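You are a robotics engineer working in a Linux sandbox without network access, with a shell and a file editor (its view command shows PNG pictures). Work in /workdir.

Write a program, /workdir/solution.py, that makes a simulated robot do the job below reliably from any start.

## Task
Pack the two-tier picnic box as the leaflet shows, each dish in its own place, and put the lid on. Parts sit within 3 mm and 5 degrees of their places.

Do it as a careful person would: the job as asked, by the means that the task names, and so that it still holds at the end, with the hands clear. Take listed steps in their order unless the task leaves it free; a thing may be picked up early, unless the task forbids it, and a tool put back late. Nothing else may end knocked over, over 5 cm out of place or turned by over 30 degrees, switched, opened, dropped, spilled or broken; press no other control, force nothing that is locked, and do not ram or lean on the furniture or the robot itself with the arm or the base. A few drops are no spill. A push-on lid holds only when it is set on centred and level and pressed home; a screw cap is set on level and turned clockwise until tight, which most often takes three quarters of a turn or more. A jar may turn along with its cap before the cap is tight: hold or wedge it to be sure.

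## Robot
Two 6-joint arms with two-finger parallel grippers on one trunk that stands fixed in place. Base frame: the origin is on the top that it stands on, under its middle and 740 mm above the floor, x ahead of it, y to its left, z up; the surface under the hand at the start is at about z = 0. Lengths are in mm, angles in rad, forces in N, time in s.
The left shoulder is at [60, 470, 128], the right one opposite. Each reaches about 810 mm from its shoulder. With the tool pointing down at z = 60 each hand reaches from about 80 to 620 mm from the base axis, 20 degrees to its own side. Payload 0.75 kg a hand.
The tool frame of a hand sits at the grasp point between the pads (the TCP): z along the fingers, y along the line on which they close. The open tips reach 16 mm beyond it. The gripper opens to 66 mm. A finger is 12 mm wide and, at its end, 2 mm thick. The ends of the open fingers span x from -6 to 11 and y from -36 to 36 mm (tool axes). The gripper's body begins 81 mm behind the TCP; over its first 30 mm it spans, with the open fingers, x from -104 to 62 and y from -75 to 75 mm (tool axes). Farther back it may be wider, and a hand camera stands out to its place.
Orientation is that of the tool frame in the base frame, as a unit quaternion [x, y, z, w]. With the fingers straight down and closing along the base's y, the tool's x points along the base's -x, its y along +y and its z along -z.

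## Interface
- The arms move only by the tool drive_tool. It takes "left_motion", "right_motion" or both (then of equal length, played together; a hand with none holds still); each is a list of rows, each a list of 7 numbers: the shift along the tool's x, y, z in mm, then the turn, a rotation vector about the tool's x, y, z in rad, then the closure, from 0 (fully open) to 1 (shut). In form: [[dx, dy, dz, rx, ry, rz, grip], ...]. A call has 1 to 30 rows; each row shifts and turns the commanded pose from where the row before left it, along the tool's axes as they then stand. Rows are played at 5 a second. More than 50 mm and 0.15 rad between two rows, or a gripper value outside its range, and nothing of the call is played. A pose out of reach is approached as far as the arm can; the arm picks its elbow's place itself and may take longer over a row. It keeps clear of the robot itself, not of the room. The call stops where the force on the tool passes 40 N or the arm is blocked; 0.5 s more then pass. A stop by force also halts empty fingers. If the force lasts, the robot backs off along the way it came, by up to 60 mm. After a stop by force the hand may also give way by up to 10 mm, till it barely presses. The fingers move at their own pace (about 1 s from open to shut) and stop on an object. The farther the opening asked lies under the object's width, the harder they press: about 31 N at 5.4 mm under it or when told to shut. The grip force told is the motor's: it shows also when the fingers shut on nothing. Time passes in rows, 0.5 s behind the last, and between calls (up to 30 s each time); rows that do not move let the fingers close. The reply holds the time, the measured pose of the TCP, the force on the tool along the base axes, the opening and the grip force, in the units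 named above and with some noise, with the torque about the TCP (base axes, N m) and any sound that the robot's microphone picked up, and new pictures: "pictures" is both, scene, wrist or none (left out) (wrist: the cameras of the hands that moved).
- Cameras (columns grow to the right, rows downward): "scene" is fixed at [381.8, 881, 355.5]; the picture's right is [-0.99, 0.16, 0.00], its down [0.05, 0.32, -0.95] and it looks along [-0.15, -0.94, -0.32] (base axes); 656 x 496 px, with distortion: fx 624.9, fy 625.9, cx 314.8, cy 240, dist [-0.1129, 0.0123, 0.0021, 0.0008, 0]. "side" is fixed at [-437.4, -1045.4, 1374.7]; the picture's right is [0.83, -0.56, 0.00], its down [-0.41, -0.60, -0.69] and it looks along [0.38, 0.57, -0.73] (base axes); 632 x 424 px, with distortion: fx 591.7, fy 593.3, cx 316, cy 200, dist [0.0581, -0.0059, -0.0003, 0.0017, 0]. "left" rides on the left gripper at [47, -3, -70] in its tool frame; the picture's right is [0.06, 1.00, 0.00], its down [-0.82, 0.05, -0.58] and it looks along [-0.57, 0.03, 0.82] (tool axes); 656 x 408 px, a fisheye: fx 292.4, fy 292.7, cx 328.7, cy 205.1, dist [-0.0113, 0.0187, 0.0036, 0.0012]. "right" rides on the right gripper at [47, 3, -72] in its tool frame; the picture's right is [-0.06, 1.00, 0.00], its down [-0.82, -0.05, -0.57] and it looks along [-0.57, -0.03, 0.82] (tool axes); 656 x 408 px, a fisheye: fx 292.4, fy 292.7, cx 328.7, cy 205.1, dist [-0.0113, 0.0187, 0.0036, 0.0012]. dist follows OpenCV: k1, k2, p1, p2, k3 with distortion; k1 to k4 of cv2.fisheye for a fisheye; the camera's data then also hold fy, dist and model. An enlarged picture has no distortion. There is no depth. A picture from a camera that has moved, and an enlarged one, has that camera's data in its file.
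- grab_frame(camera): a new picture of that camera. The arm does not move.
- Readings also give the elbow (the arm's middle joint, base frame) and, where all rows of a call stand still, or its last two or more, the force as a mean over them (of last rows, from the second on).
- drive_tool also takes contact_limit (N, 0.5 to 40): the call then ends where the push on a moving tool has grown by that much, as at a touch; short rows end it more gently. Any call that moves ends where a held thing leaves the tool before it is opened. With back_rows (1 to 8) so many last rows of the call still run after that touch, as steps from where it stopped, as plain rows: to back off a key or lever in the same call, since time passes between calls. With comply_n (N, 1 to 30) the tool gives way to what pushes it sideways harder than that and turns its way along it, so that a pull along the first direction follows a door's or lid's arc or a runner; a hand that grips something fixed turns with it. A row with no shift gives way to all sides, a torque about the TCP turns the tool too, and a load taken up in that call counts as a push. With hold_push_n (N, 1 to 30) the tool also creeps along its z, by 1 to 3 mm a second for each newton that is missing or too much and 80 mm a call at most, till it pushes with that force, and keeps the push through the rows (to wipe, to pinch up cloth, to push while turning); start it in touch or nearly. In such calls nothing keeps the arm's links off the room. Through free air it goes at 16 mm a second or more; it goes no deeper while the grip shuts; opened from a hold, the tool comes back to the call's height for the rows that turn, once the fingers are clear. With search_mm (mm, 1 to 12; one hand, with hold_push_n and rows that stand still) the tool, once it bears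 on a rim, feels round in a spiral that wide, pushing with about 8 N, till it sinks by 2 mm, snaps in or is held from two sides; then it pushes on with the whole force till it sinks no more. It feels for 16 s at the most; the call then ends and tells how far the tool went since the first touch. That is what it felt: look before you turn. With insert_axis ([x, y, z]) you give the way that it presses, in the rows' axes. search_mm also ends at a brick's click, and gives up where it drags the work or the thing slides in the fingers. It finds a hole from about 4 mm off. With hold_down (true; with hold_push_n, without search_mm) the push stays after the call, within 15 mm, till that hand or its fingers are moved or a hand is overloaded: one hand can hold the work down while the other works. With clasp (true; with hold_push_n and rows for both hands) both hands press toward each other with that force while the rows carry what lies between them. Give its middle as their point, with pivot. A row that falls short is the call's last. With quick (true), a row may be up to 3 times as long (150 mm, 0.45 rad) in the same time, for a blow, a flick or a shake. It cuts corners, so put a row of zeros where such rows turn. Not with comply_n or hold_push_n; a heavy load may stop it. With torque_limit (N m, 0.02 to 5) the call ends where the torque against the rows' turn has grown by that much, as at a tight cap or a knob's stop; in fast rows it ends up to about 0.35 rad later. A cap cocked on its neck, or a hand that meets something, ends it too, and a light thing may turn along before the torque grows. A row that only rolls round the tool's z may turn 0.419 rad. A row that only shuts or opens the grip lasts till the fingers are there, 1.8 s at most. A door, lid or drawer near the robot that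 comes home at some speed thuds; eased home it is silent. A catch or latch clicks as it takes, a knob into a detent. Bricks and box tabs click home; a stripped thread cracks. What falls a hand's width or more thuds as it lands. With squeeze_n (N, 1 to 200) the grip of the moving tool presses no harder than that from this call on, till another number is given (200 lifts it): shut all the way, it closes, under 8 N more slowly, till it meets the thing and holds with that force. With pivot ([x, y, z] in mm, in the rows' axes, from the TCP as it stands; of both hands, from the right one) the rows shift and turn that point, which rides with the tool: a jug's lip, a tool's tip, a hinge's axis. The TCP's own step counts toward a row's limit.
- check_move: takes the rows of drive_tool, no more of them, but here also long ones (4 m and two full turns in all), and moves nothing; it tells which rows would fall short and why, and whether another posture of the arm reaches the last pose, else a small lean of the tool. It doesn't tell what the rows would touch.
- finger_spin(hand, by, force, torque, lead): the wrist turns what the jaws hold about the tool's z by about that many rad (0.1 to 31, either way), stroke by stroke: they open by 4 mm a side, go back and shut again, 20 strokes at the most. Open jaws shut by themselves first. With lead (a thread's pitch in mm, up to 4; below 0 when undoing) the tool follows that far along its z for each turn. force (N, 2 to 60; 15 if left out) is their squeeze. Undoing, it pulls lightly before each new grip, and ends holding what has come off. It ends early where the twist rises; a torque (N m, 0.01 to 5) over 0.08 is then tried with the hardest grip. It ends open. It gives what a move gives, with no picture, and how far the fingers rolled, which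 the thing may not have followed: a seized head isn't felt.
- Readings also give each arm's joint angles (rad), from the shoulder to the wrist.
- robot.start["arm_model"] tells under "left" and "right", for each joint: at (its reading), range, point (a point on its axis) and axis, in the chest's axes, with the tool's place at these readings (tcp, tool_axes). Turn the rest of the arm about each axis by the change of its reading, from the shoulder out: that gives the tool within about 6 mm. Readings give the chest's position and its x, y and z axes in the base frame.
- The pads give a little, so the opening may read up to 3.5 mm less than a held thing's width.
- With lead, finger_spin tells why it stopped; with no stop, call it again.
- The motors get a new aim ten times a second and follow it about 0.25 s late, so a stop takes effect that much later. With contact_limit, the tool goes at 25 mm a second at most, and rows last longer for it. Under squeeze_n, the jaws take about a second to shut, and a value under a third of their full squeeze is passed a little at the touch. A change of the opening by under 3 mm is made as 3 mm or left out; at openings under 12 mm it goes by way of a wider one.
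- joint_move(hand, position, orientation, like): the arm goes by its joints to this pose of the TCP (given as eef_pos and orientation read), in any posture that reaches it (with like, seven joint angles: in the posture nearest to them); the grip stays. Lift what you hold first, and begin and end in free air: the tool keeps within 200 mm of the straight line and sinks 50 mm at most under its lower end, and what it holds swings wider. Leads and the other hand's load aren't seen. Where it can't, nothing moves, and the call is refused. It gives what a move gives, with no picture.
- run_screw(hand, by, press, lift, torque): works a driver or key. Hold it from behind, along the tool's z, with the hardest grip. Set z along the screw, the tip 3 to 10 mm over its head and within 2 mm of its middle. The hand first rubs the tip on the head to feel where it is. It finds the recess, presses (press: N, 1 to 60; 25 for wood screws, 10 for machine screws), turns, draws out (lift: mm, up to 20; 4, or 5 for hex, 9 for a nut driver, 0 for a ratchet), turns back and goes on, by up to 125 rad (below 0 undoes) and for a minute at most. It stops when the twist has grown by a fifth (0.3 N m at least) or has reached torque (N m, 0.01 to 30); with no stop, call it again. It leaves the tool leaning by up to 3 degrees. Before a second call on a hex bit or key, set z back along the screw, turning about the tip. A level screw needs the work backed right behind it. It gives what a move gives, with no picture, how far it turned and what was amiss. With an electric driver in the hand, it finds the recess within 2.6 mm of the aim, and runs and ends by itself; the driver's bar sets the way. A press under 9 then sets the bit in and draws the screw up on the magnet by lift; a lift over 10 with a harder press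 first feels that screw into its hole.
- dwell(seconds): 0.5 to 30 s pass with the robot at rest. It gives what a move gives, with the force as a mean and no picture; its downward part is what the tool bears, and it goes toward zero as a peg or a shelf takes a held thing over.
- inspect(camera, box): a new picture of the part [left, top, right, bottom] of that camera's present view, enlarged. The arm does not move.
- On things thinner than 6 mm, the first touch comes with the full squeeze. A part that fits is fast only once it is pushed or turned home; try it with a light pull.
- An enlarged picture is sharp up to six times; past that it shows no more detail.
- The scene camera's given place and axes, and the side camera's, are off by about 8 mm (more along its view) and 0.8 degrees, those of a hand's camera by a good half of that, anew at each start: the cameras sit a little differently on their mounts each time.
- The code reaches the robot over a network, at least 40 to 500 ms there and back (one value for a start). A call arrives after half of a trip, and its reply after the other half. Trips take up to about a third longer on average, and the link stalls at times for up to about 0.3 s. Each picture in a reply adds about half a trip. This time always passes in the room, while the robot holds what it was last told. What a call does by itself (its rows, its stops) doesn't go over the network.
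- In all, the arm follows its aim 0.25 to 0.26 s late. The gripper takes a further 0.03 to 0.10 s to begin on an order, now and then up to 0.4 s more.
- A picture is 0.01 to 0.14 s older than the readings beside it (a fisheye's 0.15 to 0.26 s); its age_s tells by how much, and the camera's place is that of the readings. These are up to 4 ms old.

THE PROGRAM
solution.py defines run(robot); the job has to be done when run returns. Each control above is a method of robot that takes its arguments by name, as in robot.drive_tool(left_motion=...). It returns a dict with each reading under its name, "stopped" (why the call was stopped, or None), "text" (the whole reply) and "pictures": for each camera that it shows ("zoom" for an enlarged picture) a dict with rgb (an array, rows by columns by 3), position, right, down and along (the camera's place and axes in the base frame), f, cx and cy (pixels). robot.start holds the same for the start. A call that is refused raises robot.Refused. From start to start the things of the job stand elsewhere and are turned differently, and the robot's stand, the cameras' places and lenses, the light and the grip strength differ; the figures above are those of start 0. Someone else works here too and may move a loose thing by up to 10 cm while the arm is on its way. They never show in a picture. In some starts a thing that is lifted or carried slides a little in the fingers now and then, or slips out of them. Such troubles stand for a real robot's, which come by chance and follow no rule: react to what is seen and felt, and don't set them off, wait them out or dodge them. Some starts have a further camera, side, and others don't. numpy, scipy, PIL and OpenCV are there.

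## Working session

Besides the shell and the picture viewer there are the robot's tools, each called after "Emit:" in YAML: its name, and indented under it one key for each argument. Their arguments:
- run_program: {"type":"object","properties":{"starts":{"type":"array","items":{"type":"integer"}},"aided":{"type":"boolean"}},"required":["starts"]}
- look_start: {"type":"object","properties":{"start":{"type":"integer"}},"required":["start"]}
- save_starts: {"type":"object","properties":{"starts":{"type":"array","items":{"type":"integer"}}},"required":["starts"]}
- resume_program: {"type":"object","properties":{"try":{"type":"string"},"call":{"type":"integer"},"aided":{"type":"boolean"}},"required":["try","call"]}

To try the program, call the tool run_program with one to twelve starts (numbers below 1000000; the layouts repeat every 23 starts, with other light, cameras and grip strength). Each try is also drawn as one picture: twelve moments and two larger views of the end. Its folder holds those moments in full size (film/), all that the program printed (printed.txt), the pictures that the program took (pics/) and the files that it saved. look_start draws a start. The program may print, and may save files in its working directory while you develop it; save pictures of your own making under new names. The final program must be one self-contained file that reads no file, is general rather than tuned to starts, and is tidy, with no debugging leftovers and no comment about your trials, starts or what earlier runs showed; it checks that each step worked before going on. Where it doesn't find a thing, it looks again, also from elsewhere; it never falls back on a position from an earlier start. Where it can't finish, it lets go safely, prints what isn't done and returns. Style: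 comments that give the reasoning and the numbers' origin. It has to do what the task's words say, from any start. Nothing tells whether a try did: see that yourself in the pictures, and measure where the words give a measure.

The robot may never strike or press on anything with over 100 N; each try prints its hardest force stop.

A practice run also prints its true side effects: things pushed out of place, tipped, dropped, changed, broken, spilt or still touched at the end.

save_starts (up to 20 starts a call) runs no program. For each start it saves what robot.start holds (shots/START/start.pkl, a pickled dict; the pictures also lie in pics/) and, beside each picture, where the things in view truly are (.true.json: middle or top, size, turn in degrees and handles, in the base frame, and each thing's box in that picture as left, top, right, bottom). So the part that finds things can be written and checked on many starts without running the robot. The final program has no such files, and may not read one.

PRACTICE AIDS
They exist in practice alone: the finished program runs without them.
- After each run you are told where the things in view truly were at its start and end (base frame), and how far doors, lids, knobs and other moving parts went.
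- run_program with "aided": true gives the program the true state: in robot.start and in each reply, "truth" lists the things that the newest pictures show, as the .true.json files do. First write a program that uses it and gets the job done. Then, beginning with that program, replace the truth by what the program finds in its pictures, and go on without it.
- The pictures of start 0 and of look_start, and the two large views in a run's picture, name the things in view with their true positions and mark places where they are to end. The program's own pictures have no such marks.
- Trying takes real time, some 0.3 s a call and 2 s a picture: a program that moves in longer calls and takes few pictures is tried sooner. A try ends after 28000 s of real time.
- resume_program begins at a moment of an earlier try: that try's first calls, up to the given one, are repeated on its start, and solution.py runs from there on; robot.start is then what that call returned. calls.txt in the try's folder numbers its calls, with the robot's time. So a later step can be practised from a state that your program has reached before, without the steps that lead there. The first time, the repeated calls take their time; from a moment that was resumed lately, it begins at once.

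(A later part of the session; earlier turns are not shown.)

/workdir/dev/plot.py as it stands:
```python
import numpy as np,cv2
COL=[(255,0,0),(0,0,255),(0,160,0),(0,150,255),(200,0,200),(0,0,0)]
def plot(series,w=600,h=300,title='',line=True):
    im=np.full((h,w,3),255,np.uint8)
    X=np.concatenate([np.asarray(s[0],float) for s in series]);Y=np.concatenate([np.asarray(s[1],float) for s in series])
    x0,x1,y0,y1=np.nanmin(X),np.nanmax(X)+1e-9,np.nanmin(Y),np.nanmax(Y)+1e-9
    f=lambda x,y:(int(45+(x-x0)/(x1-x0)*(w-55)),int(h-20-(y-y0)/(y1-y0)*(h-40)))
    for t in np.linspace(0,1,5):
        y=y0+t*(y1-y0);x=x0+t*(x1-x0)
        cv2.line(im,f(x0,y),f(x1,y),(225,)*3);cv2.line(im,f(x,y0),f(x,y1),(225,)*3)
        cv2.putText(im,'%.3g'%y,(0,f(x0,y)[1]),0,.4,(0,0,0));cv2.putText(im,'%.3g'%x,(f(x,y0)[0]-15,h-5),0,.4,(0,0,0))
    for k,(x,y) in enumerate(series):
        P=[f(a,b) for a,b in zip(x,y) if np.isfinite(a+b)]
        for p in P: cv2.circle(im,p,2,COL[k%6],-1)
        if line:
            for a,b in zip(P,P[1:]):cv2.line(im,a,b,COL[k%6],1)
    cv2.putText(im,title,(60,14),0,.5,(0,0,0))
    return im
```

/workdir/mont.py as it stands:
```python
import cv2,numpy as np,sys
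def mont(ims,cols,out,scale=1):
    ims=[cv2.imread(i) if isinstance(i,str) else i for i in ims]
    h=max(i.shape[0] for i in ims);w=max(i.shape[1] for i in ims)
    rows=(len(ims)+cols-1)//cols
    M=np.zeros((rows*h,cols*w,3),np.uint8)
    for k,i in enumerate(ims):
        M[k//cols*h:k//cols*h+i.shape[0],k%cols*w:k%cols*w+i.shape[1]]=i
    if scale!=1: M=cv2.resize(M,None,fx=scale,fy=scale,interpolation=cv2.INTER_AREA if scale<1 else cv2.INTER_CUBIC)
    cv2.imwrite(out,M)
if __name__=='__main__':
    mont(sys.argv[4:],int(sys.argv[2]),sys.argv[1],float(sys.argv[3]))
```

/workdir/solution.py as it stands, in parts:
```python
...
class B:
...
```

```bash
cd /workdir; df -h . | tail -1; mkdir -p src; cat > src/10_geom.py <<'E'
import cv2
import numpy as np
from scipy.ndimage import map_coordinates
from scipy.optimize import least_squares
from scipy.spatial.transform import Rotation

DEG = np.pi / 180


class Trouble(Exception):
    """A step did not come out as intended; the message says how."""


# ---------------------------------------------------------------------------
# Poses are 4 x 4 matrices; lengths are in mm, angles in rad.
# ---------------------------------------------------------------------------

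def pose(position=(0, 0, 0), turn=(0, 0, 0)):
    """The pose with this origin and this rotation vector."""
    T = np.eye(4)
    T[:3, :3] = cv2.Rodrigues(np.asarray(turn, float))[0]
    T[:3, 3] = position
    return T


def shift(x=0, y=0, z=0):
    return pose((x, y, z))


def spin(yaw):
    return pose(turn=(0, 0, yaw))


def flat(x, y, z, yaw):
    return pose((x, y, z), (0, 0, yaw))


def inv(T):
    return np.linalg.inv(T)


def apply(T, points):
    return np.asarray(points, float) @ T[:3, :3].T + T[:3, 3]


def twist(T):
    """Origin and rotation vector of a pose as six numbers."""
    return np.r_[T[:3, 3], Rotation.from_matrix(T[:3, :3]).as_rotvec()]


def yaw_of(T):
    return np.arctan2(T[1, 0], T[0, 0])


def tilt_of(T):
    return np.arccos(np.clip(T[2, 2], -1, 1))


def levelled(T, z):
    return flat(T[0, 3], T[1, 3], z, yaw_of(T))


def wrap(angle, period=2 * np.pi):
    return (angle + period / 2) % period - period / 2


def unit(v):
    return v / (np.linalg.norm(v, axis=-1, keepdims=True) + 1e-12)


def between(A, B, share):
    """The pose that lies this share of the straight way from A to B."""
    step = twist(inv(A) @ B) * share
    return A @ pose(step[:3], step[3:])


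def hand(yaw, lean=0.0, cant=0.0):
    """A tool that points down, its camera looking along the heading yaw.

    lean swings the fingertips forward about the line on which they close;
    cant swings them to the left of the heading.
    """
    return (spin(yaw) @ pose(turn=(0, np.pi, 0)) @ pose(turn=(0, -lean, 0))
            @ pose(turn=(-cant, 0, 0)))

E
cat > src/20_view.py <<'E'

# ---------------------------------------------------------------------------
# Pictures
# ---------------------------------------------------------------------------

def stated_pose(picture):
    """A camera's pose as the robot states it, from the motors' readings."""
    axes = np.array([picture["right"], picture["down"], picture["along"]], float).T
    u, _, vt = np.linalg.svd(axes)
    T = shift(*picture["position"])
    T[:3, :3] = u @ vt
    return T


class View:
    """One picture of a hand camera, with the camera's calibrated pose."""

    def __init__(self, picture, camera_pose):
        self.rgb = cv2.GaussianBlur(picture["rgb"].astype(np.float32), (0, 0), 0.7)
        self.pose = camera_pose
        self.focal = np.array([picture["f"], picture.get("fy", picture["f"])])
        self.centre = np.array([picture["cx"], picture["cy"]])
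        self.fisheye = picture["dist"][:4] if picture.get("model") == "fisheye" else None
        self.blind = np.zeros(self.rgb.shape[:2], np.uint8)
        if self.fisheye is not None:
            # The lens lights a circle as wide as the picture.
            rows, cols = np.indices(self.blind.shape)
            self.blind[np.hypot(cols - self.centre[0], rows - self.centre[1]) > 312] = 1

    def _bend(self, theta):
        return 1 + sum(k * theta ** (2 * i + 2) for i, k in enumerate(self.fisheye))

    def pixels(self, points):
        """Where points of the base frame show in the picture."""
        c = (np.asarray(points, float) - self.pose[:3, 3]) @ self.pose[:3, :3]
        if self.fisheye is None:
            scale = 1 / np.maximum(c[..., 2], 1e-3)
        else:
            r = np.hypot(c[..., 0], c[..., 1]) + 1e-9
            theta = np.arctan2(r, c[..., 2])
            scale = theta * self._bend(np.minimum(theta, 1.3)) / r
        return self.centre + self.focal * c[..., :2] * scale[..., None]

    def rays(self, pixels):
        """The directions, in the base frame, in which these pixels look."""
        xy = (np.asarray(pixels, float) - self.centre) / self.focal
        depth = np.ones(xy.shape[:-1])
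        if self.fisheye is not None:
            bent = np.linalg.norm(xy, axis=-1) + 1e-9
            theta = bent
            for _ in range(6):
                theta = bent / self._bend(theta)
            depth = bent / np.tan(theta)
        return unit(np.concatenate([xy, depth[..., None]], -1)) @ self.pose[:3, :3].T

    def on_level(self, pixels, z):
        """The points at height z that show at these pixels."""
        d = self.rays(pixels)
        return self.pose[:3, 3] + d * ((z - self.pose[2, 3]) / d[..., 2])[..., None]

    def sample(self, image, pixels):
        return map_coordinates(image, [pixels[..., 1], pixels[..., 0]], order=1, mode="nearest")

    def sees(self, pixels):
        """Which of these pixels lie in the picture and are not covered."""
        h, w = self.blind.shape
        u, v = np.rint(pixels[..., 0]).astype(int), np.rint(pixels[..., 1]).astype(int)
        inside = (u >= 2) & (u < w - 2) & (v >= 2) & (v < h - 2)
        return inside & (self.blind[np.clip(v, 0, h - 1), np.clip(u, 0, w - 1)] == 0)

    def cover(self, points, margin=4):
        """Mark what a convex body with these corners hides, plus a margin in pixels."""
        # The fisheye bends straight lines, so points along all chords are drawn.
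        share = np.linspace(0, 1, 7)[:, None, None, None]
        chords = (points[:, None] * share + points[None] * (1 - share)).reshape(-1, 3)
        chords = chords[(chords - self.pose[:3, 3]) @ self.pose[:3, 2] > 3]
        if len(chords) > 2:
            hull = cv2.convexHull(np.clip(self.pixels(chords), -3000, 3000).astype(np.int32))
            cv2.fillConvexPoly(self.blind, hull, 1)
            cv2.polylines(self.blind, [hull], True, 1, 2 * margin + 1)

    def plan(self, image, z, centre, half, step):
        """The image as seen straight from above on the level z, NaN where unseen.

        Also returns the base frame's x and y for each of its cells.
        """
        ticks = np.arange(-half, half + step / 2, step)
        x, y = np.meshgrid(centre[0] + ticks, centre[1] + ticks, indexing="ij")
        uv = self.pixels(np.stack([x, y, np.full_like(x, z)], -1))
        return np.where(self.sees(uv), self.sample(image, uv), np.nan), x, y

E
cat > src/30_arm.py <<'E'

# ---------------------------------------------------------------------------
# Arms
# ---------------------------------------------------------------------------

JOINTS = [0, 1, 3, 4, 5, 6]     # the third of the seven listed joints is rigid
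# The two links add up to 606 mm; the robot calls the arm stretched near 602.
REACH = 594.0
WRIST_TO_TCP = 199.7


class Arm:
    """One arm: its true pose, and moves that make up for the joints' friction."""

    def __init__(self, robot, side):
        self.robot, self.side = robot, side
        self.sign = 1 if side == "left" else -1
        model = robot.start["arm_model"][side]
        chest = np.array([0, 0, round(robot.start["chest position"][2])])
        self.zero = np.array(model["at"])[JOINTS]
        self.limits = np.array(model["range"])[JOINTS]
        self.points = np.array(model["point"])[JOINTS] + chest
        self.axes = unit(np.array(model["axis"])[JOINTS])
        self.tool_at_zero = shift(*(model["tcp"] + chest))
        self.tool_at_zero[:3, :3] = Rotation.from_matrix(np.array(model["tool_axes"]).T).as_matrix()
        self.shoulder = self.points[1]
        # What calibration finds: true minus read joint angles, and how the
        # camera truly sits against its stated place.
        self.offsets = np.zeros(6)
        self.mount = np.eye(4)
        self.closure = 0.0
        self.direction = np.zeros(6)    # which way each joint moved last
        self.drift = np.zeros(6)        # the part of its lag that lag() does not foresee
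        self.take_in(robot.start)
        self.command = self.read

    # -- kinematics ---------------------------------------------------------

    def forward(self, q):
        """The tool's pose at the joint angles q, and its Jacobian."""
        T, axes, points = np.eye(4), [], []
        for axis, point, angle in zip(self.axes, self.points, q - self.zero):
            axes.append(T[:3, :3] @ axis)
            points.append(apply(T, point))
            joint = pose(turn=axis * angle)
            joint[:3, 3] = point - joint[:3, :3] @ point
            T = T @ joint
        T = T @ self.tool_at_zero
        axes = np.array(axes)
        return T, np.vstack([np.cross(axes, T[:3, 3] - np.array(points)).T, axes.T])

    def inverse(self, T, q):
        """The joint angles nearest to q that give the pose T."""
        for _ in range(40):
            now, jacobian = self.forward(q)
            error = np.r_[T[:3, 3] - now[:3, 3], twist(T @ inv(now))[3:]]
            if np.abs(error[:3]).max() < 0.01 and np.abs(error[3:]).max() < 5e-5:
                return q
            step = np.linalg.solve(jacobian, error)
            q = q + step * min(1, 0.3 / np.abs(step).max())
        raise Trouble(f"the {self.side} arm cannot reach {T[:3, 3].round()}")

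    def stretch(self, T):
        """Shoulder-to-wrist distance with the tool at T."""
        return np.linalg.norm(apply(T, (0, 0, -WRIST_TO_TCP)) - self.shoulder)

    def roll(self, T):
        """About how far the wrist is rolled from its middle with the tool at T."""
        out = apply(T, (0, 0, -WRIST_TO_TCP)) - self.shoulder
        return wrap(np.arctan2(T[1, 1], T[0, 1]) - np.pi / 2 - np.arctan2(out[1], out[0]))

    def reaches(self, T, spare=0.0):
        return 190 < self.stretch(T) < REACH - spare and abs(self.roll(T)) < 2.7

    def take_in(self, reply):
        self.reply = reply
        self.read = shift(*reply[self.side + "_eef_pos"])
        self.read[:3, :3] = Rotation.from_quat(reply[self.side + "_orientation"]).as_matrix()
        # The pose is stated more finely than the joint angles are.
        self.q = self.inverse(self.read, np.array(reply[self.side + "_joint angles"])[JOINTS])
        self.width = reply[self.side + "_gripper_width"]

    @property
    def tool(self):
        """Where the tool truly is."""
        return self.forward(self.q + self.offsets)[0]

    def true_camera(self, q, stated, offsets, mount):
        return self.forward(q + offsets)[0] @ inv(self.forward(q)[0]) @ stated @ mount

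    # -- moving -------------------------------------------------------------

    def lag(self, q, direction):
        """How far each joint's command lies from where the joint comes to rest.

        Measured on moves through free air: a joint sticks within a band about
        its command, which at the shoulder grows with the arm's lever.
        """
        wrist = apply(self.forward(q)[0], (0, 0, -WRIST_TO_TCP))
        lever = np.linalg.norm((wrist - self.shoulder)[:2])
        middle = np.array([0, -0.048 * lever, -10, 0, 0, 0])
        band = np.array([2, 0.042 * lever, 7, 2.5, 2.5, 2.5])
        return (middle + direction * band) / 1000

    def call(self, name, **arguments):
        self.take_in(getattr(self.robot, name)(**arguments))
        return self.reply

    def synchronise(self, T):
        """Go to T by the joints: this sets the commanded pose, to which rows add up."""
        self.call("joint_move", hand=self.side, position=T[:3, 3].tolist(),
                  orientation=Rotation.from_matrix(T[:3, :3]).as_quat().tolist())
        self.command = T

    def play(self, commands, rest=0, **options):
        """Drive through these commanded poses, one row each where the limits allow."""
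        rows = []
        for target in commands:
            step = twist(inv(self.command) @ target)
            count = int(max(np.linalg.norm(step[:3]) / 49, np.linalg.norm(step[3:]) / 0.147)) + 1
            start = self.command
            for i in range(count):
                end = between(start, target, (i + 1) / count)
                rows.append([*twist(inv(self.command) @ end).tolist(), self.closure])
                self.command = end
        rows += [[0.0] * 6 + [self.closure]] * rest
        for first in range(0, len(rows), 30):
            reply = self.call("drive_tool", **{self.side + "_motion": rows[first:first + 30]}, **options)
            if reply["stopped"] or "short by" in reply["text"]:
                if "commanded pose is now the measured one" in (reply["stopped"] or ""):
                    self.command = self.read
                else:
                    self.synchronise(self.read)
                self.direction[:] = 0
                raise Trouble(f"the {self.side} arm was stopped: {reply['stopped'] or 'out of reach'}")

    def move(self, *goals, pace=25.0, rest=1, free=True, start=None, **options):
        """Move the true tool along straight lines through the goals, pace mm a row.

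        With free=False the tool may bear on something, so what it falls short
        by is not taken for friction.
        """
        here = self.tool if start is None else start
        path = []
        for goal in goals:
            step = twist(inv(here) @ goal)
            count = int(max(np.linalg.norm(step[:3]), 250 * np.linalg.norm(step[3:])) / pace) + 1
            path += [between(here, goal, (i + 1) / count) for i in range(count)]
            here = goal
        q = self.q if start is None else self.inverse(start, self.q + self.offsets) - self.offsets
        turned_at, direction, commands = q.copy(), self.direction.copy(), []
        for T in path:
            q = self.inverse(T, q + self.offsets) - self.offsets
            if np.any(q < self.limits[:, 0] + 0.05) or np.any(q > self.limits[:, 1] - 0.05):
                raise Trouble(f"a joint of the {self.side} arm would meet its limit")
            # A joint is sent across its band only for more than the readings' grain.
            moved = np.abs(q - turned_at) > 0.0006
            direction[moved] = np.sign(q - turned_at)[moved]
            turned_at[moved] = q[moved]
            commands.append(self.forward(q + self.lag(q, direction) + self.drift)[0])
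        self.direction = direction
        self.play(commands, rest, **options)
        if free:
            self.drift = self.inverse(self.command, q) - self.q - self.lag(self.q, direction)

    def miss(self, goal, point=(0, 0, 0)):
        """How far a point of the tool is off sideways and in height, and the angle off."""
        error = apply(goal, point) - apply(self.tool, point)
        return np.hypot(*error[:2]), abs(error[2]), np.linalg.norm(twist(inv(self.tool) @ goal)[3:])

    def settle(self, goal, side=0.5, height=1.5, angle=0.4 * DEG, tries=6):
        """Correct the tool's pose until the readings put it that near to the goal."""
        for _ in range(tries):
            if np.all(np.array(self.miss(goal)) < (side, height, angle)):
                return True
            self.move(goal)
        return False

    def grip(self, opening, force=None):
        """Set the fingers to an opening in mm; 0 shuts them with this force."""
        self.closure = float(np.clip(1 - opening / 66, 0, 1))
        self.play([], rest=4, **({} if force is None else {"squeeze_n": force}))

    def look(self):
        picture = self.robot.grab_frame(camera=self.side)["pictures"][self.side]
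        return self.view_of(picture)

    def view_of(self, picture):
        stated = stated_pose(picture)
        view = View(picture, self.true_camera(self.q, stated, self.offsets, self.mount))
        view.q, view.stated, view.tool = self.q, stated, self.tool
        return view

E
cat > dev/rec.py <<'E'

import pickle, time, os
class Rec:
    """dev: logs calls"""
    def __init__(s,robot):
        s._r=robot;s.start=robot.start;s.Refused=robot.Refused;s.log=[];s.n=0;s.truth={}
        s.note(robot.start)
    def note(s,r):
        for t in r.get('truth') or []: s.truth.setdefault(t['name'],[]);
        s.last_truth=r.get('truth') or getattr(s,'last_truth',None)
    def __getattr__(s,name):
        def f(**k):
            r=getattr(s._r,name)(**k);s.n+=1;s.note(r)
            s.log.append((s.n,name,k,{a:b for a,b in r.items() if a!='pictures'}))
            return r
        return f
VIEWS=[]
def keep(tag,arm,picture,view,**more):
    p=dict(picture);p['rgb']=cv2.imencode('.png',p['rgb'])[1]
    VIEWS.append(dict(tag=tag,side=arm.side,picture=p,pose=view.pose,q=view.q,stated=view.stated,tool=view.tool,width=arm.width,call=arm.robot.n,truth=arm.robot.last_truth,**more))
def snap(arm,tag,box=None):
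    picture=(arm.robot.grab_frame(camera=arm.side)['pictures'][arm.side] if box is None else arm.robot.inspect(camera=arm.side,box=[int(b) for b in box])['pictures']['zoom'])
    v=arm.view_of(picture);keep(tag,arm,picture,v);return v
def dump(robot,**more):
    st={k:v for k,v in robot.start.items() if k!='pictures'}
    pickle.dump(dict(views=VIEWS,log=robot.log,start=st,**more),open('log.pkl','wb'))
E
cat > dev/e5.py <<'E'
def aim_camera(target,yaw,dist,down,lean,cant=0):
    """tool pose with camera at dist from target, seeing it at 'down' below the horizon"""
    R=hand(yaw,lean,cant)
    cam=np.array(target)-dist*np.array([np.cos(yaw)*np.cos(down),np.sin(yaw)*np.cos(down),-np.sin(down)])
    return shift(*(cam-apply(R,(47,0,-71))))@R
def run(robot):
    robot=Rec(robot)
    try: body(robot)
    finally: dump(robot)
def body(robot):
    A={s:Arm(robot,s) for s in('left','right')}
    park={s:shift(230,a.sign*400,280)@hand(0) for s,a in A.items()}
    for s,a in A.items(): a.synchronise(park[s])
    rng=np.random.default_rng(0)
    for s,a in A.items():
        g=-a.sign
        for yaw,dist,down,lean,cant in [(0,210,68,0,0),(-25,190,62,5,15),(45,170,66,0,-10),(90,200,64,15,0),(90,170,75,-8,12),(130,210,64,0,-15),(60,260,55,20,0)]:
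            T=aim_camera((340,0,52),g*yaw*DEG,dist,down*DEG,lean*DEG,g*cant*DEG)
            print(s,T[:3,3].round(),round(a.stretch(T)),round(a.roll(T),2))
            if not a.reaches(T): continue
            a.move(T,rest=2);print('   miss',np.round(a.miss(T),3));snap(a,'cal')
        for i in range(10):
            T=shift(300+rng.uniform(-30,30),-g*(30+rng.uniform(-10,30)),110+rng.uniform(0,30))@hand(g*rng.uniform(40,90)*DEG,10*DEG)
            out=[]
            for k in range(6):
                a.move(T);m=a.miss(T);out.append('%.1f/%.1f/%.2f'%(m[0],m[1],m[2]/DEG))
            T=shift(0,0,-25)@T;a.move(T,pace=6);m=a.miss(T)
            print(' '.join(out),'| down %.1f/%.1f/%.2f'%(m[0],m[1],m[2]/DEG))
            a.move(shift(0,0,30)@T)
        if s=='right':
            for yaw,dist,down,lean in [(0,220,68,0),(-60,220,68,0),(60,220,68,0),(100,200,68,0)]:
                a.move(aim_camera((365,-255,58),yaw*DEG,dist,down*DEG,lean*DEG),rest=2);snap(a,'red')
            for P,yaw in [((190,-180,34),0),((190,-350,34),0),((170,-250,34),90)]:
                a.move(aim_camera(P,yaw*DEG,250,70*DEG,0),rest=2);snap(a,'cups')
            for yaw,dist,down in [(0,200,70),(90,220,70),(50,200,62)]:
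                a.move(aim_camera((160,0,44),yaw*DEG,dist,down*DEG,0),rest=2);snap(a,'rack')
        else:
            for P,yaw in [((360,290,30),0),((360,290,30),-90)]:
                a.move(aim_camera(P,yaw*DEG,240,70*DEG,0),rest=2);snap(a,'tray')
            for P,yaw in [((110,245,20),-90),((110,245,20),-20)]:
                a.move(aim_camera(P,yaw*DEG,240,70*DEG,0),rest=2);snap(a,'lid')
        a.move(park[s])
E
cat src/[123]0_*.py dev/rec.py dev/e5.py > solution.py
```

```text
/dev/vda        252G  1.8G   80G   3% /
```

Emit:
run_program:
  starts: [4]
  aided: true

```text
start 4: the program ran to its end; ended at 359 s after 216 calls; force stops 0; side effects: none; picture: runs/011_start4/film.png
truly, at the start (base frame, mm): red tier middle [355.0, -272.0, 29.0], turned -69.0 degrees; black lid middle [146.0, 251.0, 21.0], turned -93.0 degrees; long gold divider middle [161.0, 27.0, 25.0], turned -73.0 degrees; short gold divider middle [199.0, 38.0, 25.0], turned -73.0 degrees; green divider middle [123.0, 15.0, 25.0], turned -73.0 degrees; black bean cup middle [196.0, -145.0, 17.0], turned 123.0 degrees; green bean cup middle [158.0, -327.0, 17.0], turned 93.0 degrees; potato salad cup middle [98.0, -171.0, 17.0], turned 114.0 degrees; carrot salad cup middle [327.0, -468.0, 17.0], turned 94.0 degrees; rice barrel middle [333.0, 215.0, 19.0], turned -76.0 degrees; rice barrel middle [320.0, 288.0, 19.0], turned -83.0 degrees; rice barrel middle [306.0, 362.0, 19.0], turned -78.0 degrees; sushi roll middle [415.0, 209.0, 18.0], turned 100.0 degrees; sushi roll middle [403.0, 271.0, 18.0], turned 170.0 degrees; sushi roll middle [392.0, 334.0, 18.0], turned -120.0 degrees; sushi roll middle [380.0, 397.0, 18.0], turned -50.0 degrees
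truly, at the end (base frame, mm): red tier middle [355.0, -272.0, 29.0], turned -69.0 degrees; black lid middle [146.0, 251.0, 21.0], turned -93.0 degrees; long gold divider middle [161.0, 27.0, 25.0], turned -73.0 degrees; short gold divider middle [199.0, 38.0, 25.0], turned -73.0 degrees; green divider middle [123.0, 15.0, 25.0], turned -73.0 degrees; black bean cup middle [196.0, -145.0, 17.0], turned 123.0 degrees; green bean cup middle [158.0, -327.0, 17.0], turned 93.0 degrees; potato salad cup middle [98.0, -171.0, 17.0], turned 114.0 degrees; carrot salad cup middle [327.0, -468.0, 17.0], turned 94.0 degrees; rice barrel middle [333.0, 215.0, 19.0], turned -76.0 degrees; rice barrel middle [320.0, 288.0, 19.0], turned -83.0 degrees; rice barrel middle [306.0, 362.0, 19.0], turned -78.0 degrees; sushi roll middle [415.0, 209.0, 18.0], turned 100.0 degrees; sushi roll middle [403.0, 271.0, 18.0], turned 170.0 degrees; sushi roll middle [392.0, 334.0, 18.0], turned -120.0 degrees; sushi roll middle [380.0, 397.0, 18.0], turned -50.0 degrees
 [325.   7. 141.] 614 -0.53
left [383.  23. 172.] 555 -1.3
   miss [1.103 1.334 0.007]
left [300.  70. 214.] 483 -0.02
   miss [1.442 1.936 0.006]
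1.8/2.4/0.43 1.1/0.5/0.09 1.5/0.6/0.09 1.7/0.6/0.12 1.5/0.6/0.12 1.3/0.7/0.38 | down 2.2/3.0/0.11
3.3/0.1/0.30 1.5/1.8/0.33 0.8/0.2/0.41 2.1/0.8/0.30 1.4/0.8/0.22 1.6/0.2/0.31 | down 1.3/2.3/0.09
3.0/2.0/0.29 0.3/0.1/0.14 0.8/0.5/0.34 0.4/0.9/0.54 0.9/0.1/0.31 1.0/0.8/0.31 | down 1.2/0.8/0.37
2.2/3.9/0.55 0.9/0.9/0.17 0.6/1.0/0.14 0.8/0.1/0.17 1.2/0.5/0.43 1.7/0.6/0.61 | down 0.6/1.4/0.54
2.6/2.8/0.30 0.1/0.3/0.14 0.6/0.6/0.32 0.2/1.0/0.14 1.4/0.6/0.14 2.6/2.1/0.35 | down 0.5/2.4/0.21
2.4/0.9/0.10 1.1/0.1/0.17 2.2/0.6/0.63 2.1/0.7/0.40 3.0/0.5/0.57 0.5/0.1/0.53 | down 2.3/0.9/0.18
2.4/2.2/0.43 1.1/0.3/0.07 3.1/1.3/0.35 0.9/1.0/0.58 1.1/0.1/0.26 0.1/0.5/0.33 | down 0.4/2.0/0.31
1.1/0.5/0.18 0.5/0.1/0.17 1.2/0.7/0.44 1.4/0.6/0.40 0.3/0.7/0.28 0.6/0.6/0.10 | down 0.9/2.8/0.37
1.3/0.3/0.49 0.5/1.8/0.49 1.2/0.0/0.24 1.5/1.8/0.41 1.0/0.1/0.21 1.3/0.7/0.12 | down 1.7/2.3/0.27
1.9/0.1/0.22 0.5/0.4/0.19 0.5/0.7/0.19 0.8/0.7/0.15 0.5/1.6/0.35 2.0/1.4/0.33 | down 1.2/2.8/0.09
right [308.   0. 176.] 586 -1.08
   miss [1.499 0.208 0.005]
right [315.  32. 156.] 556 -1.54
   miss [2.618 1.164 0.005]
right [333. -24. 137.] 570 -0.3
   miss [0.799 1.881 0.006]
right [340. -24. 175.] 540 0.62
   miss [2.729 0.757 0.007]
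right [325.  -7. 141.] 614 0.53
right [383. -23. 172.] 555 1.3
   miss [1.768 1.166 0.011]
right [300. -70. 214.] 483 0.02
   miss [3.262 2.264 0.008]
2.5/1.1/0.36 1.3/0.6/0.51 1.1/0.9/0.40 0.7/1.2/0.24 1.5/3.4/0.24 1.1/1.1/0.51 | down 1.0/2.8/0.42
1.1/0.8/0.14 0.9/0.7/0.46 0.4/0.7/0.25 1.3/1.5/0.60 1.6/1.9/0.39 0.5/1.2/0.14 | down 1.6/3.2/0.40
0.9/0.8/0.41 1.2/1.6/0.58 0.3/1.6/0.50 1.0/1.6/0.56 1.0/1.5/0.48 0.2/1.2/0.22 | down 0.6/2.2/0.38
1.5/0.5/0.30 1.6/0.2/0.52 1.3/0.1/0.18 0.3/0.9/0.33 0.5/0.2/0.10 0.6/1.5/0.33 | down 1.2/0.7/0.44
1.3/0.7/0.20 0.8/1.9/0.15 1.2/1.5/0.54 2.7/3.0/0.49 1.3/0.3/0.28 2.5/0.6/0.23 | down 2.3/0.2/0.24
0.4/0.3/0.34 0.0/0.2/0.20 0.4/0.1/0.26 0.5/0.1/0.47 0.7/0.1/0.21 0.4/0.5/0.52 | down 1.0/1.4/0.29
0.8/0.3/0.37 0.8/0.0/0.16 0.7/0.3/0.13 0.7/1.0/0.13 0.8/1.1/0.36 1.3/2.5/0.44 | down 1.1/0.2/0.15
1.5/2.6/0.19 0.3/0.8/0.46 0.7/2.4/0.41 1.5/0.5/0.28 1.6/1.2/0.40 0.7/1.8/0.13 | down 1.1/0.4/0.33
2.0/0.6/0.14 0.6/1.2/0.31 0.6/1.6/0.49 1.1/0.7/0.33 0.9/0.9/0.36 1.9/1.2/0.37 | down 0.6/0.1/0.28
1.0/0.1/0.18 0.4/0.1/0.21 0.7/0.3/0.12 1.1/0.7/0.24 0.6/0.1/0.11 1.0/0.3/0.12 | down 0.4/0.7/0.21
```

```bash
cd /workdir; cat > dev/lib.py <<'E'
import sys,glob,pickle
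sys.path.insert(0,'/workdir');sys.path.insert(0,'/workdir/dev')
for f in sorted(glob.glob('/workdir/src/[1-9]*.py')): exec(compile(open(f).read(),f,'exec'))
from mont import mont
from plot import plot
np.set_printoptions(suppress=True,linewidth=220,precision=2)
class Fake:
    def __init__(s,start): s.start=start
def load(run):
    d=glob.glob(f'/workdir/runs/{run}*/log.pkl');assert len(d)==1,d
    D=pickle.load(open(d[0],'rb'));D['arms']={s:Arm(Fake(D['start']),s) for s in('left','right')}
    return D
def pic(v):
    p=dict(v['picture']);p['rgb']=cv2.imdecode(p['rgb'],1);return p
def bgr(v): return pic(v)['rgb'][...,::-1].copy()
E
python3 - <<'E'
exec(open('dev/lib.py').read())
D=load('011_start4')
a=D['arms']['left'];cmd=None;k=0
for n,name,kw,r in D['log']:
    if name=='joint_move' and kw['hand']=='left':
        cmd=shift(*kw['position']);cmd[:3,:3]=Rotation.from_quat(kw['orientation']).as_matrix();a.take_in(r);c=a.inverse(cmd,a.q)
    if name=='drive_tool' and 'left_motion' in kw:
        q0=a.q;c0=c;p0=cmd[:3,3]
        for row in kw['left_motion']:cmd=cmd@pose(row[:3],row[3:6])
        a.take_in(r);c=a.inverse(cmd,a.q);k+=1
        if 7<k<50:print(len(kw['left_motion']),'%5.1f'%np.linalg.norm(cmd[:3,3]-p0),'dc',' '.join('%6.1f'%x for x in np.clip((c-c0)*1e3,-99,99)),' dq',' '.join('%6.1f'%x for x in np.clip((a.q-q0)*1e3,-99,99)),' lag',' '.join('%6.1f'%x for x in(c-a.q)*1e3))
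E
```

```text
2   3.7 dc    2.9    7.2   -4.4    6.8    4.5    1.9  dq    5.8    7.6   -6.5    0.2    6.7    6.2  lag    2.4   -0.2  -16.9    4.0    2.5   -0.1
2   6.5 dc   -6.9   -0.3   16.1    1.6   -7.1   -9.3  dq    0.2    3.0   -1.1   -0.1   -1.9    0.4  lag   -4.7   -3.6    0.4    5.7   -2.7   -9.8
2  20.7 dc   -3.1  -43.0    3.3    1.7   -0.3   -4.7  dq   -7.3   -0.9    1.3    4.3   -0.8   -8.5  lag   -0.5  -45.7    2.4    3.1   -2.2   -6.0
2   2.8 dc    8.2   -2.4    2.0   -7.6    0.5    8.8  dq    0.6    0.3   -0.5   -0.1    0.2    0.6  lag    7.1  -48.4    4.9   -4.4   -1.9    2.2
2   1.6 dc    3.6   -2.7    2.4   -2.5    0.3    3.2  dq    6.4   -0.3    1.2   -5.1   -2.4    1.0  lag    4.3  -50.8    6.1   -1.8    0.8    4.4
6  44.3 dc   -6.8   60.1   50.3    0.4  -69.0    7.6  dq    0.4   13.0   51.9    0.3  -61.4   11.5  lag   -2.8   -3.7    4.5   -1.7   -6.7    0.5
3  51.7 dc   -3.2  -59.0  -75.5    7.7   83.8  -15.3  dq   -0.5  -10.1  -69.6    5.3   85.3   -7.5  lag   -5.5  -52.6   -1.4    0.7   -8.2   -7.3
8  33.2 dc  -96.3  -74.6   87.4   99.0   -6.0  -99.0  dq  -99.0  -87.9   92.2   99.0  -17.8  -99.0  lag   -1.4  -39.2   -6.2    1.4    3.6   -4.5
2  15.7 dc    8.0   49.5  -32.8    0.7   11.8    7.8  dq    5.4   11.4  -24.0    0.8   11.6    5.9  lag    1.2   -1.1  -15.0    1.4    3.8   -2.5
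2   8.5 dc   -5.3    0.1   19.3   -0.0    0.2   -8.1  dq    0.7    0.9    4.6   -1.4    1.6   -7.5  lag   -4.8   -1.9   -0.3    2.8    2.4   -3.1
2  19.0 dc   -2.1  -38.9    0.7    1.4   -6.4    9.4  dq   -6.9    1.4   -0.2    2.9    0.3    3.5  lag    0.0  -42.2    0.6    1.3   -4.2    2.8
2   3.2 dc    8.9   -2.1    0.9   -6.5   -1.7    0.9  dq    0.5   -0.6    1.1    2.2   -1.0   -3.0  lag    8.3  -43.7    0.3   -7.5   -4.9    6.7
2   1.6 dc    4.3   -1.5   -0.3   -3.7   -0.6    3.9  dq    8.7   -1.3    0.2   -7.0   -3.9    5.0  lag    4.0  -44.0   -0.1   -4.2   -1.6    5.6
6  43.5 dc   -8.3   59.1   52.5   10.3  -70.6  -11.3  dq   -1.7   19.2   47.1    5.2  -62.9   -4.4  lag   -2.7   -4.1    5.3    1.0   -9.4   -1.3
3  50.9 dc   -2.7  -61.2  -73.1   -7.2   86.2    9.3  dq   -0.4  -20.3  -52.1   -3.6   74.7    8.0  lag   -4.9  -45.0  -15.7   -2.7    2.1   -0.0
8  18.9 dc   79.3  -33.2   50.7  -99.0   -4.7   99.0  dq   69.2  -39.7   39.0  -99.0   -6.3   99.0  lag    5.1  -38.4   -4.1   -2.4    3.7    4.2
2  16.3 dc    6.1   43.1  -16.4    0.3    1.6    4.3  dq    6.1    5.6   -2.8    1.6    3.4    5.6  lag    5.1   -1.0  -17.7   -3.7    2.0    2.9
2   1.2 dc   -0.0    0.1    0.4   -1.2   -6.8   -6.4  dq    2.3    4.0   -4.0   -4.4    1.1   -2.8  lag    2.8   -4.9  -13.2   -0.4   -5.9   -0.7
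2  14.7 dc   -6.3  -41.4   18.5    8.2   -2.9    6.5  dq   -5.4   -0.9    2.4   10.6   -2.3    2.5  lag    1.9  -45.4    2.9   -2.9   -6.5    3.3
2   1.5 dc    7.1   -3.0    2.1  -12.4   -0.6   -6.0  dq    2.3   -2.2    1.3   -9.9   -1.2   -5.6  lag    6.6  -46.2    3.7   -5.3   -5.8    2.8
2   2.2 dc    0.7   -0.8    0.8    7.5    5.7    9.5  dq    3.1   -5.9    6.2   -2.2   -1.5    5.7  lag    4.2  -41.0   -1.7    4.4    1.4    6.7
6  43.6 dc   -6.4   63.2   48.8    2.6  -77.5    4.3  dq   -2.4   25.3   47.0    7.3  -74.5    4.4  lag    0.2   -3.2    0.2   -0.3   -1.6    6.6
3  51.7 dc    0.0  -61.1  -78.2   -7.2   96.9  -11.6  dq   -1.1  -16.3  -63.8    0.1   92.7   -5.6  lag    1.3  -48.0  -14.2   -7.7    2.6    0.6
3  46.8 dc   -7.2   99.0  -99.0   31.5   48.0  -99.0  dq   -5.6   99.0  -99.0   20.2   43.0  -99.0  lag   -0.3    4.7  -27.1    3.6    7.6   -4.7
2   4.5 dc   -1.6   15.4  -12.9    6.3    4.9   -5.3  dq   -1.4   20.6  -18.7    8.1    7.7   -7.0  lag   -0.4   -0.5  -21.3    1.8    4.8   -3.1
2  18.1 dc   -0.1  -46.0   19.8   -6.8   -7.8    6.7  dq   -1.0   -4.1    7.1   -2.8   -3.5   -0.3  lag    0.4  -42.4   -8.6   -2.3    0.5    3.8
2   7.0 dc    4.8   -1.1  -15.3    6.0    5.7    1.9  dq    1.1   -2.2   -0.3    2.8    2.9    0.4  lag    4.2  -41.3  -23.6    1.0    3.3    5.3
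2  21.4 dc   -0.3   41.8   -1.0   -6.8   -7.2    1.5  dq    0.9    0.1   -0.4   -4.9   -8.9    4.0  lag    3.0    0.3  -24.2   -0.9    5.1    2.9
2   2.6 dc   -5.2    0.9   -0.7    8.1   11.8   -7.5  dq   -1.1   -1.2    1.6    9.6   -1.9   -5.0  lag   -1.1    2.4  -26.5   -2.4   18.8    0.4
6  30.4 dc   -0.1   18.1   70.1  -12.5  -70.6   10.5  dq    1.2   21.0   45.7  -11.5  -49.3    8.8  lag   -2.3   -0.5   -2.0   -3.4   -2.5    2.2
3  54.4 dc   -1.2  -62.0  -74.8   10.1   78.3  -11.8  dq   -4.6  -16.3  -52.7    6.5   68.0  -10.6  lag    1.0  -46.2  -24.0    0.2    7.7    1.0
4  27.5 dc  -34.5  -57.1   99.0   44.4  -96.7  -99.0  dq  -34.3  -55.1   99.0   45.4  -85.6  -99.0  lag    0.9  -48.2    4.7   -0.8   -3.4   -0.3
2   4.1 dc   -0.2   -3.5   14.8   -6.0   -6.1   -1.3  dq    0.7   -4.3   17.0   -2.9   -9.1    1.5  lag   -0.0  -47.3    2.4   -4.0   -0.4   -3.0
2  15.2 dc   -0.9   39.9  -16.3    6.9    8.0   -2.8  dq    0.1   -0.8   -2.1   -0.4    5.7   -6.0  lag   -1.1   -6.6  -11.8    3.2    1.9    0.2
2   1.6 dc   -1.0    1.5   -0.2    2.2   -7.7    8.2  dq   -0.2   -0.9    0.4    0.4   -2.3    5.9  lag   -1.9   -4.1  -12.4    5.1   -3.5    2.5
2   1.0 dc   -0.9    2.4   -0.6    1.9   -0.4   -7.7  dq    0.3    5.7   -7.7   -0.1    2.0    0.3  lag   -3.1   -7.4   -5.2    7.0   -6.0   -5.6
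2  15.3 dc   -1.2  -42.5   21.1    1.9   -2.5   -3.0  dq   -0.8   -6.7   19.2    4.3   -5.3   -3.9  lag   -3.5  -43.2   -3.3    4.6   -3.2   -4.8
5  42.6 dc   -0.4   64.3   39.1   -7.2  -70.0    0.1  dq   -1.0   21.7   36.5   -3.3  -65.3   -3.2  lag   -2.9   -0.6   -0.6    0.8   -7.9   -1.5
3  52.1 dc    4.6  -61.1  -73.8    5.9   88.0    9.2  dq    5.6  -15.2  -67.8    0.9   88.2   14.9  lag   -3.8  -46.6   -6.6    5.8   -8.0   -7.2
4  51.6 dc   92.7  -40.8   56.4   18.1   -2.7  -99.0  dq   87.3  -42.0   46.1   19.6   -7.7  -99.0  lag    1.7  -45.3    3.7    4.4   -3.0   -6.2
2   6.7 dc    5.5    0.2  -17.7   -6.5    5.0   11.0  dq    2.5   -0.8   -1.8    1.5    6.1    2.2  lag    4.6  -44.3  -12.3   -3.6   -4.2    2.5
2  18.9 dc    2.9   39.6   -2.0   -2.9   -6.1    3.8  dq    6.3    1.7   -3.9   -6.5   -8.6    2.4  lag    1.3   -6.4  -10.3    0.1   -1.6    3.9
```

```bash
cd /workdir; cat > dev/e6.py <<'E'
def run(robot):
    robot=Rec(robot)
    try: body(robot)
    finally: dump(robot)
def body(robot):
    A={s:Arm(robot,s) for s in('left','right')}
    park={s:shift(230,a.sign*400,280)@hand(0) for s,a in A.items()}
    for s,a in A.items(): a.synchronise(park[s])
    a=A['left'];T=shift(310,30,120)@hand(-70*DEG,10*DEG)
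    a.move(T,rest=3)
    c=a.inverse(a.command,a.q)
    def step(tag,d,rows=1,rest=1):
        nonlocal c
        q0=a.q;d=np.array(d,float)/1e3
        a.play([a.forward(c+d*(i+1)/rows)[0] for i in range(rows)] if rows else [],rest=rest);c=c+d
        print('%-6s'%tag,'dc',' '.join('%5.1f'%x for x in d*1e3),' dq',' '.join('%5.1f'%x for x in(a.q-q0)*1e3),' lag',' '.join('%5.1f'%x for x in(c-a.q)*1e3))
    Z=[0]*6
    for k in range(2):
        step('w',[10,0,0,0,0,0]);step('z',Z,0);step('z',Z,0,5)
        step('w',[-10,0,0,0,0,0]);step('z',Z,0);step('z',Z,0,5)
    for k in range(8): step('tiny',[0,0,0,0,0,.1*(-1)**k])
    for k in range(8): step('w+1',[1,0,0,0,0,0])
    for k in range(8): step('w-1',[-1,0,0,0,0,0])
    for k in range(6): step('w+3',[3,0,0,0,0,0])
    for k in range(6): step('slow',[10*(-1)**(k+1),0,0,0,0,0],10)
    for k in range(6): step('sh',[0,40*(-1)**k,0,0,0,0],1)
    for k in range(6): step('shslow',[0,40*(-1)**k,0,0,0,0],15)
E
cat src/[123]0_*.py dev/rec.py dev/e6.py > solution.py
```

```text
(no output)
```

Emit:
run_program:
  starts: [4]

```text
start 4: the program ran to its end; ended at 115 s after 63 calls; force stops 0; side effects: none; picture: runs/012_start4/film.png
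truly, at the start (base frame, mm): red tier middle [355.0, -272.0, 29.0], turned -69.0 degrees; black lid middle [146.0, 251.0, 21.0], turned -93.0 degrees; long gold divider middle [161.0, 27.0, 25.0], turned -73.0 degrees; short gold divider middle [199.0, 38.0, 25.0], turned -73.0 degrees; green divider middle [123.0, 15.0, 25.0], turned -73.0 degrees; black bean cup middle [196.0, -145.0, 17.0], turned 123.0 degrees; green bean cup middle [158.0, -327.0, 17.0], turned 93.0 degrees; potato salad cup middle [98.0, -171.0, 17.0], turned 114.0 degrees; carrot salad cup middle [327.0, -468.0, 17.0], turned 94.0 degrees; rice barrel middle [333.0, 215.0, 19.0], turned -76.0 degrees; rice barrel middle [320.0, 288.0, 19.0], turned -83.0 degrees; rice barrel middle [306.0, 362.0, 19.0], turned -78.0 degrees; sushi roll middle [415.0, 209.0, 18.0], turned 100.0 degrees; sushi roll middle [403.0, 271.0, 18.0], turned 170.0 degrees; sushi roll middle [392.0, 334.0, 18.0], turned -120.0 degrees; sushi roll middle [380.0, 397.0, 18.0], turned -50.0 degrees
truly, at the end (base frame, mm): red tier middle [355.0, -272.0, 29.0], turned -69.0 degrees; black lid middle [146.0, 251.0, 21.0], turned -93.0 degrees; long gold divider middle [161.0, 27.0, 25.0], turned -73.0 degrees; short gold divider middle [199.0, 38.0, 25.0], turned -73.0 degrees; green divider middle [123.0, 15.0, 25.0], turned -73.0 degrees; black bean cup middle [196.0, -145.0, 17.0], turned 123.0 degrees; green bean cup middle [158.0, -327.0, 17.0], turned 93.0 degrees; potato salad cup middle [98.0, -171.0, 17.0], turned 114.0 degrees; carrot salad cup middle [327.0, -468.0, 17.0], turned 94.0 degrees; rice barrel middle [333.0, 215.0, 19.0], turned -76.0 degrees; rice barrel middle [320.0, 288.0, 19.0], turned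 -83.0 degrees; rice barrel middle [306.0, 362.0, 19.0], turned -78.0 degrees; sushi roll middle [415.0, 209.0, 18.0], turned 100.0 degrees; sushi roll middle [403.0, 271.0, 18.0], turned 170.0 degrees; sushi roll middle [392.0, 334.0, 18.0], turned -120.0 degrees; sushi roll middle [380.0, 397.0, 18.0], turned -50.0 degrees
  0.0  dq   3.4  -0.1  -0.2  -0.6   0.2   3.6  lag   2.7 -10.8  -9.4  -0.4  -0.9  -2.0
w+3    dc   3.0   0.0   0.0   0.0   0.0   0.0  dq   3.6  -0.3   1.1  -1.3   1.8  -0.5  lag   2.1 -10.6 -10.5   0.9  -2.7  -1.6
slow   dc -10.0   0.0   0.0   0.0   0.0   0.0  dq  -4.8  -0.9  -1.9   1.1  -6.1  -3.5  lag  -3.1  -9.7  -8.6  -0.2   3.4   1.9
slow   dc  10.0   0.0   0.0   0.0   0.0   0.0  dq   4.5   0.9  -2.1  -0.0   7.5   3.1  lag   2.4 -10.5  -6.5  -0.2  -4.1  -1.2
slow   dc -10.0   0.0   0.0   0.0   0.0   0.0  dq  -5.5  -0.2   1.2  -1.0  -0.1  -3.6  lag  -2.1 -10.3  -7.7   0.9  -4.0   2.5
slow   dc  10.0   0.0   0.0   0.0   0.0   0.0  dq   4.5   0.7  -6.1   1.2   4.5   2.8  lag   3.4 -11.0  -1.6  -0.3  -8.5  -0.3
slow   dc -10.0   0.0   0.0   0.0   0.0   0.0  dq  -4.3  -0.6   1.3   1.7  -3.3  -3.2  lag  -2.4 -10.5  -2.9  -2.0  -5.2   2.9
slow   dc  10.0   0.0   0.0   0.0   0.0   0.0  dq   3.8  -0.4   0.1  -0.5  -4.3   3.9  lag   3.8 -10.1  -3.0  -1.5  -0.9  -1.0
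sh     dc   0.0  40.0   0.0   0.0   0.0   0.0  dq   1.9  32.1   1.2  -1.0  -2.0   1.1  lag   1.9  -2.2  -4.2  -0.4   1.1  -2.1
sh     dc   0.0 -40.0   0.0   0.0   0.0   0.0  dq   0.4  -1.5   1.3  -4.6   0.0  -1.0  lag   1.5 -40.7  -5.5   4.2   1.1  -1.1
sh     dc   0.0  40.0   0.0   0.0   0.0   0.0  dq  -0.7   3.3  -2.7   2.8   5.0  -1.5  lag   2.2  -4.0  -2.8   1.4  -3.9   0.4
sh     dc   0.0 -40.0   0.0   0.0   0.0   0.0  dq  -0.3   0.6  -1.2   1.8  -0.2   2.0  lag   2.4 -44.5  -1.6  -0.4  -3.7  -1.7
sh     dc   0.0  40.0   0.0   0.0   0.0   0.0  dq   2.1   0.3  -0.7  -1.2  -1.5   2.4  lag   0.4  -4.8  -0.9   0.9  -2.2  -4.1
sh     dc   0.0 -40.0   0.0   0.0   0.0   0.0  dq  -0.7  -1.5   2.7   1.9   7.0  -2.8  lag   1.1 -43.4  -3.7  -1.0  -9.1  -1.3
shslow dc   0.0  40.0   0.0   0.0   0.0   0.0  dq   0.7   0.4   4.3  -0.9  -6.5   0.8  lag   0.4  -3.7  -8.0  -0.1  -2.6  -2.1
shslow dc   0.0 -40.0   0.0   0.0   0.0   0.0  dq  -0.1   0.7  -4.7  -1.0   2.1   2.0  lag   0.4 -44.4  -3.3   1.0  -4.7  -4.1
shslow dc   0.0  40.0   0.0   0.0   0.0   0.0  dq  -0.9   0.6   0.2   2.4  -1.5  -6.0  lag   1.3  -5.0  -3.5  -1.4  -3.3   2.0
shslow dc   0.0 -40.0   0.0   0.0   0.0   0.0  dq  -0.7   0.4  -2.5   1.0   3.9  -0.9  lag   2.0 -45.3  -1.0  -2.4  -7.2   2.9
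shslow dc   0.0  40.0   0.0   0.0   0.0   0.0  dq   3.2   0.1   1.4  -5.1  -1.9   3.5  lag  -1.2  -5.5  -2.5   2.7  -5.3  -0.6
shslow dc   0.0 -40.0   0.0   0.0   0.0   0.0  dq  -0.4  -0.2  -2.4   0.1   2.7  -2.0  lag  -0.8 -45.2  -0.1   2.6  -8.0   1.4
```

```bash
cd /workdir; head -30 runs/012*/printed.txt
```

```text
w      dc  10.0   0.0   0.0   0.0   0.0   0.0  dq  10.9   0.3  -1.8  -0.8   1.3  -1.6  lag  -1.9  -6.7 -11.4   3.0  -1.9  -9.9
z      dc   0.0   0.0   0.0   0.0   0.0   0.0  dq   0.2  -0.2   0.3  -0.0  -0.1   0.2  lag  -2.1  -6.5 -11.7   3.1  -1.8 -10.1
z      dc   0.0   0.0   0.0   0.0   0.0   0.0  dq   0.0   0.0   0.0   0.0   0.0   0.0  lag  -2.1  -6.5 -11.7   3.1  -1.8 -10.1
w      dc -10.0   0.0   0.0   0.0   0.0   0.0  dq  -6.6  -0.3  -0.2   1.2   0.7  -7.0  lag  -5.4  -6.2 -11.5   1.8  -2.5  -3.2
z      dc   0.0   0.0   0.0   0.0   0.0   0.0  dq   0.0   0.0   0.0   0.0   0.0   0.0  lag  -5.4  -6.2 -11.5   1.8  -2.5  -3.2
z      dc   0.0   0.0   0.0   0.0   0.0   0.0  dq   0.1   0.3  -0.5  -0.0   0.2   0.1  lag  -5.5  -6.5 -11.0   1.9  -2.7  -3.3
w      dc  10.0   0.0   0.0   0.0   0.0   0.0  dq   3.6   1.5  -1.9   2.6   1.3  -1.6  lag   0.9  -8.1  -9.1  -0.7  -4.0  -1.7
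z      dc   0.0   0.0   0.0   0.0   0.0   0.0  dq   0.0   0.0   0.0   0.0   0.0   0.0  lag   0.9  -8.1  -9.1  -0.7  -4.0  -1.7
z      dc   0.0   0.0   0.0   0.0   0.0   0.0  dq   0.0   0.0   0.0   0.0   0.0   0.0  lag   0.9  -8.1  -9.1  -0.7  -4.0  -1.7
w      dc -10.0   0.0   0.0   0.0   0.0   0.0  dq  -5.1  -1.1   0.7   0.8   0.4  -3.7  lag  -4.0  -7.0  -9.9  -1.5  -4.4   1.9
z      dc   0.0   0.0   0.0   0.0   0.0   0.0  dq   0.0   0.0   0.0   0.0   0.0   0.0  lag  -4.0  -7.0  -9.9  -1.5  -4.4   1.9
z      dc   0.0   0.0   0.0   0.0   0.0   0.0  dq   0.0   0.0   0.0   0.0   0.0   0.0  lag  -4.0  -7.0  -9.9  -1.5  -4.4   1.9
tiny   dc   0.0   0.0   0.0   0.0   0.0   0.1  dq   0.5   0.3  -4.4  -1.3   2.2   3.8  lag  -4.6  -7.3  -5.5  -0.2  -6.7  -1.8
tiny   dc   0.0   0.0   0.0   0.0   0.0  -0.1  dq  -1.2  -0.1   0.2   0.1  -0.2   0.4  lag  -3.4  -7.2  -5.7  -0.3  -6.5  -2.3
tiny   dc   0.0   0.0   0.0   0.0   0.0   0.1  dq   0.1   1.7   0.1  -0.0  -1.7   0.1  lag  -3.5  -8.8  -5.8  -0.3  -4.8  -2.3
tiny   dc   0.0   0.0   0.0   0.0   0.0  -0.1  dq   0.0   0.0   0.0   0.0   0.0   0.0  lag  -3.5  -8.8  -5.8  -0.3  -4.8  -2.4
tiny   dc   0.0   0.0   0.0   0.0   0.0   0.1  dq  -1.9   0.9  -1.8   0.3   1.0  -1.9  lag  -1.7  -9.7  -4.0  -0.6  -5.7  -0.4
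tiny   dc   0.0   0.0   0.0   0.0   0.0  -0.1  dq   0.0   0.0   0.0   0.0   0.0   0.0  lag  -1.7  -9.7  -4.0  -0.6  -5.7  -0.5
tiny   dc   0.0   0.0   0.0   0.0   0.0   0.1  dq   0.0   0.0   0.0   0.0   0.0   0.0  lag  -1.7  -9.7  -4.0  -0.6  -5.7  -0.4
tiny   dc   0.0   0.0   0.0   0.0   0.0  -0.1  dq  -1.6  -0.3   0.8   0.2  -0.3  -0.5  lag  -0.1  -9.4  -4.8  -0.8  -5.4   0.0
w+1    dc   1.0   0.0   0.0   0.0   0.0   0.0  dq   0.0   0.0   0.0   0.0   0.0   0.0  lag   0.9  -9.4  -4.8  -0.8  -5.4   0.0
w+1    dc   1.0   0.0   0.0   0.0   0.0   0.0  dq   0.0   0.0   0.0   0.0   0.0   0.0  lag   1.9  -9.4  -4.8  -0.8  -5.4   0.0
w+1    dc   1.0   0.0   0.0   0.0   0.0   0.0  dq   0.0   0.0   0.0   0.0   0.0   0.0  lag   2.9  -9.4  -4.8  -0.8  -5.4   0.0
w+1    dc   1.0   0.0   0.0   0.0   0.0   0.0  dq   0.8   0.2  -0.2  -0.9  -2.0  -0.1  lag   3.1  -9.6  -4.6   0.1  -3.4   0.1
w+1    dc   1.0   0.0   0.0   0.0   0.0   0.0  dq  -0.1   0.1  -0.2   0.1   0.2  -1.7  lag   4.1  -9.7  -4.5  -0.0  -3.6   1.9
w+1    dc   1.0   0.0   0.0   0.0   0.0   0.0  dq   0.0   0.0   0.0   0.0   0.0   0.0  lag   5.1  -9.7  -4.5  -0.0  -3.6   1.9
w+1    dc   1.0   0.0   0.0   0.0   0.0   0.0  dq   2.2  -0.2   0.4  -0.1  -0.2  -0.5  lag   3.9  -9.5  -4.9   0.1  -3.3   2.4
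w+1    dc   1.0   0.0   0.0   0.0   0.0   0.0  dq   0.0   0.0   0.0   0.0   0.0   0.0  lag   4.9  -9.5  -4.9   0.1  -3.3   2.4
w-1    dc  -1.0   0.0   0.0   0.0   0.0   0.0  dq   0.0   0.0   0.0   0.0   0.0   0.0  lag   3.9  -9.5  -4.9   0.1  -3.3   2.4
w-1    dc  -1.0   0.0   0.0   0.0   0.0   0.0  dq   0.0   0.0   0.0   0.0   0.0   0.0  lag   2.9  -9.5  -4.9   0.1  -3.3   2.4
```

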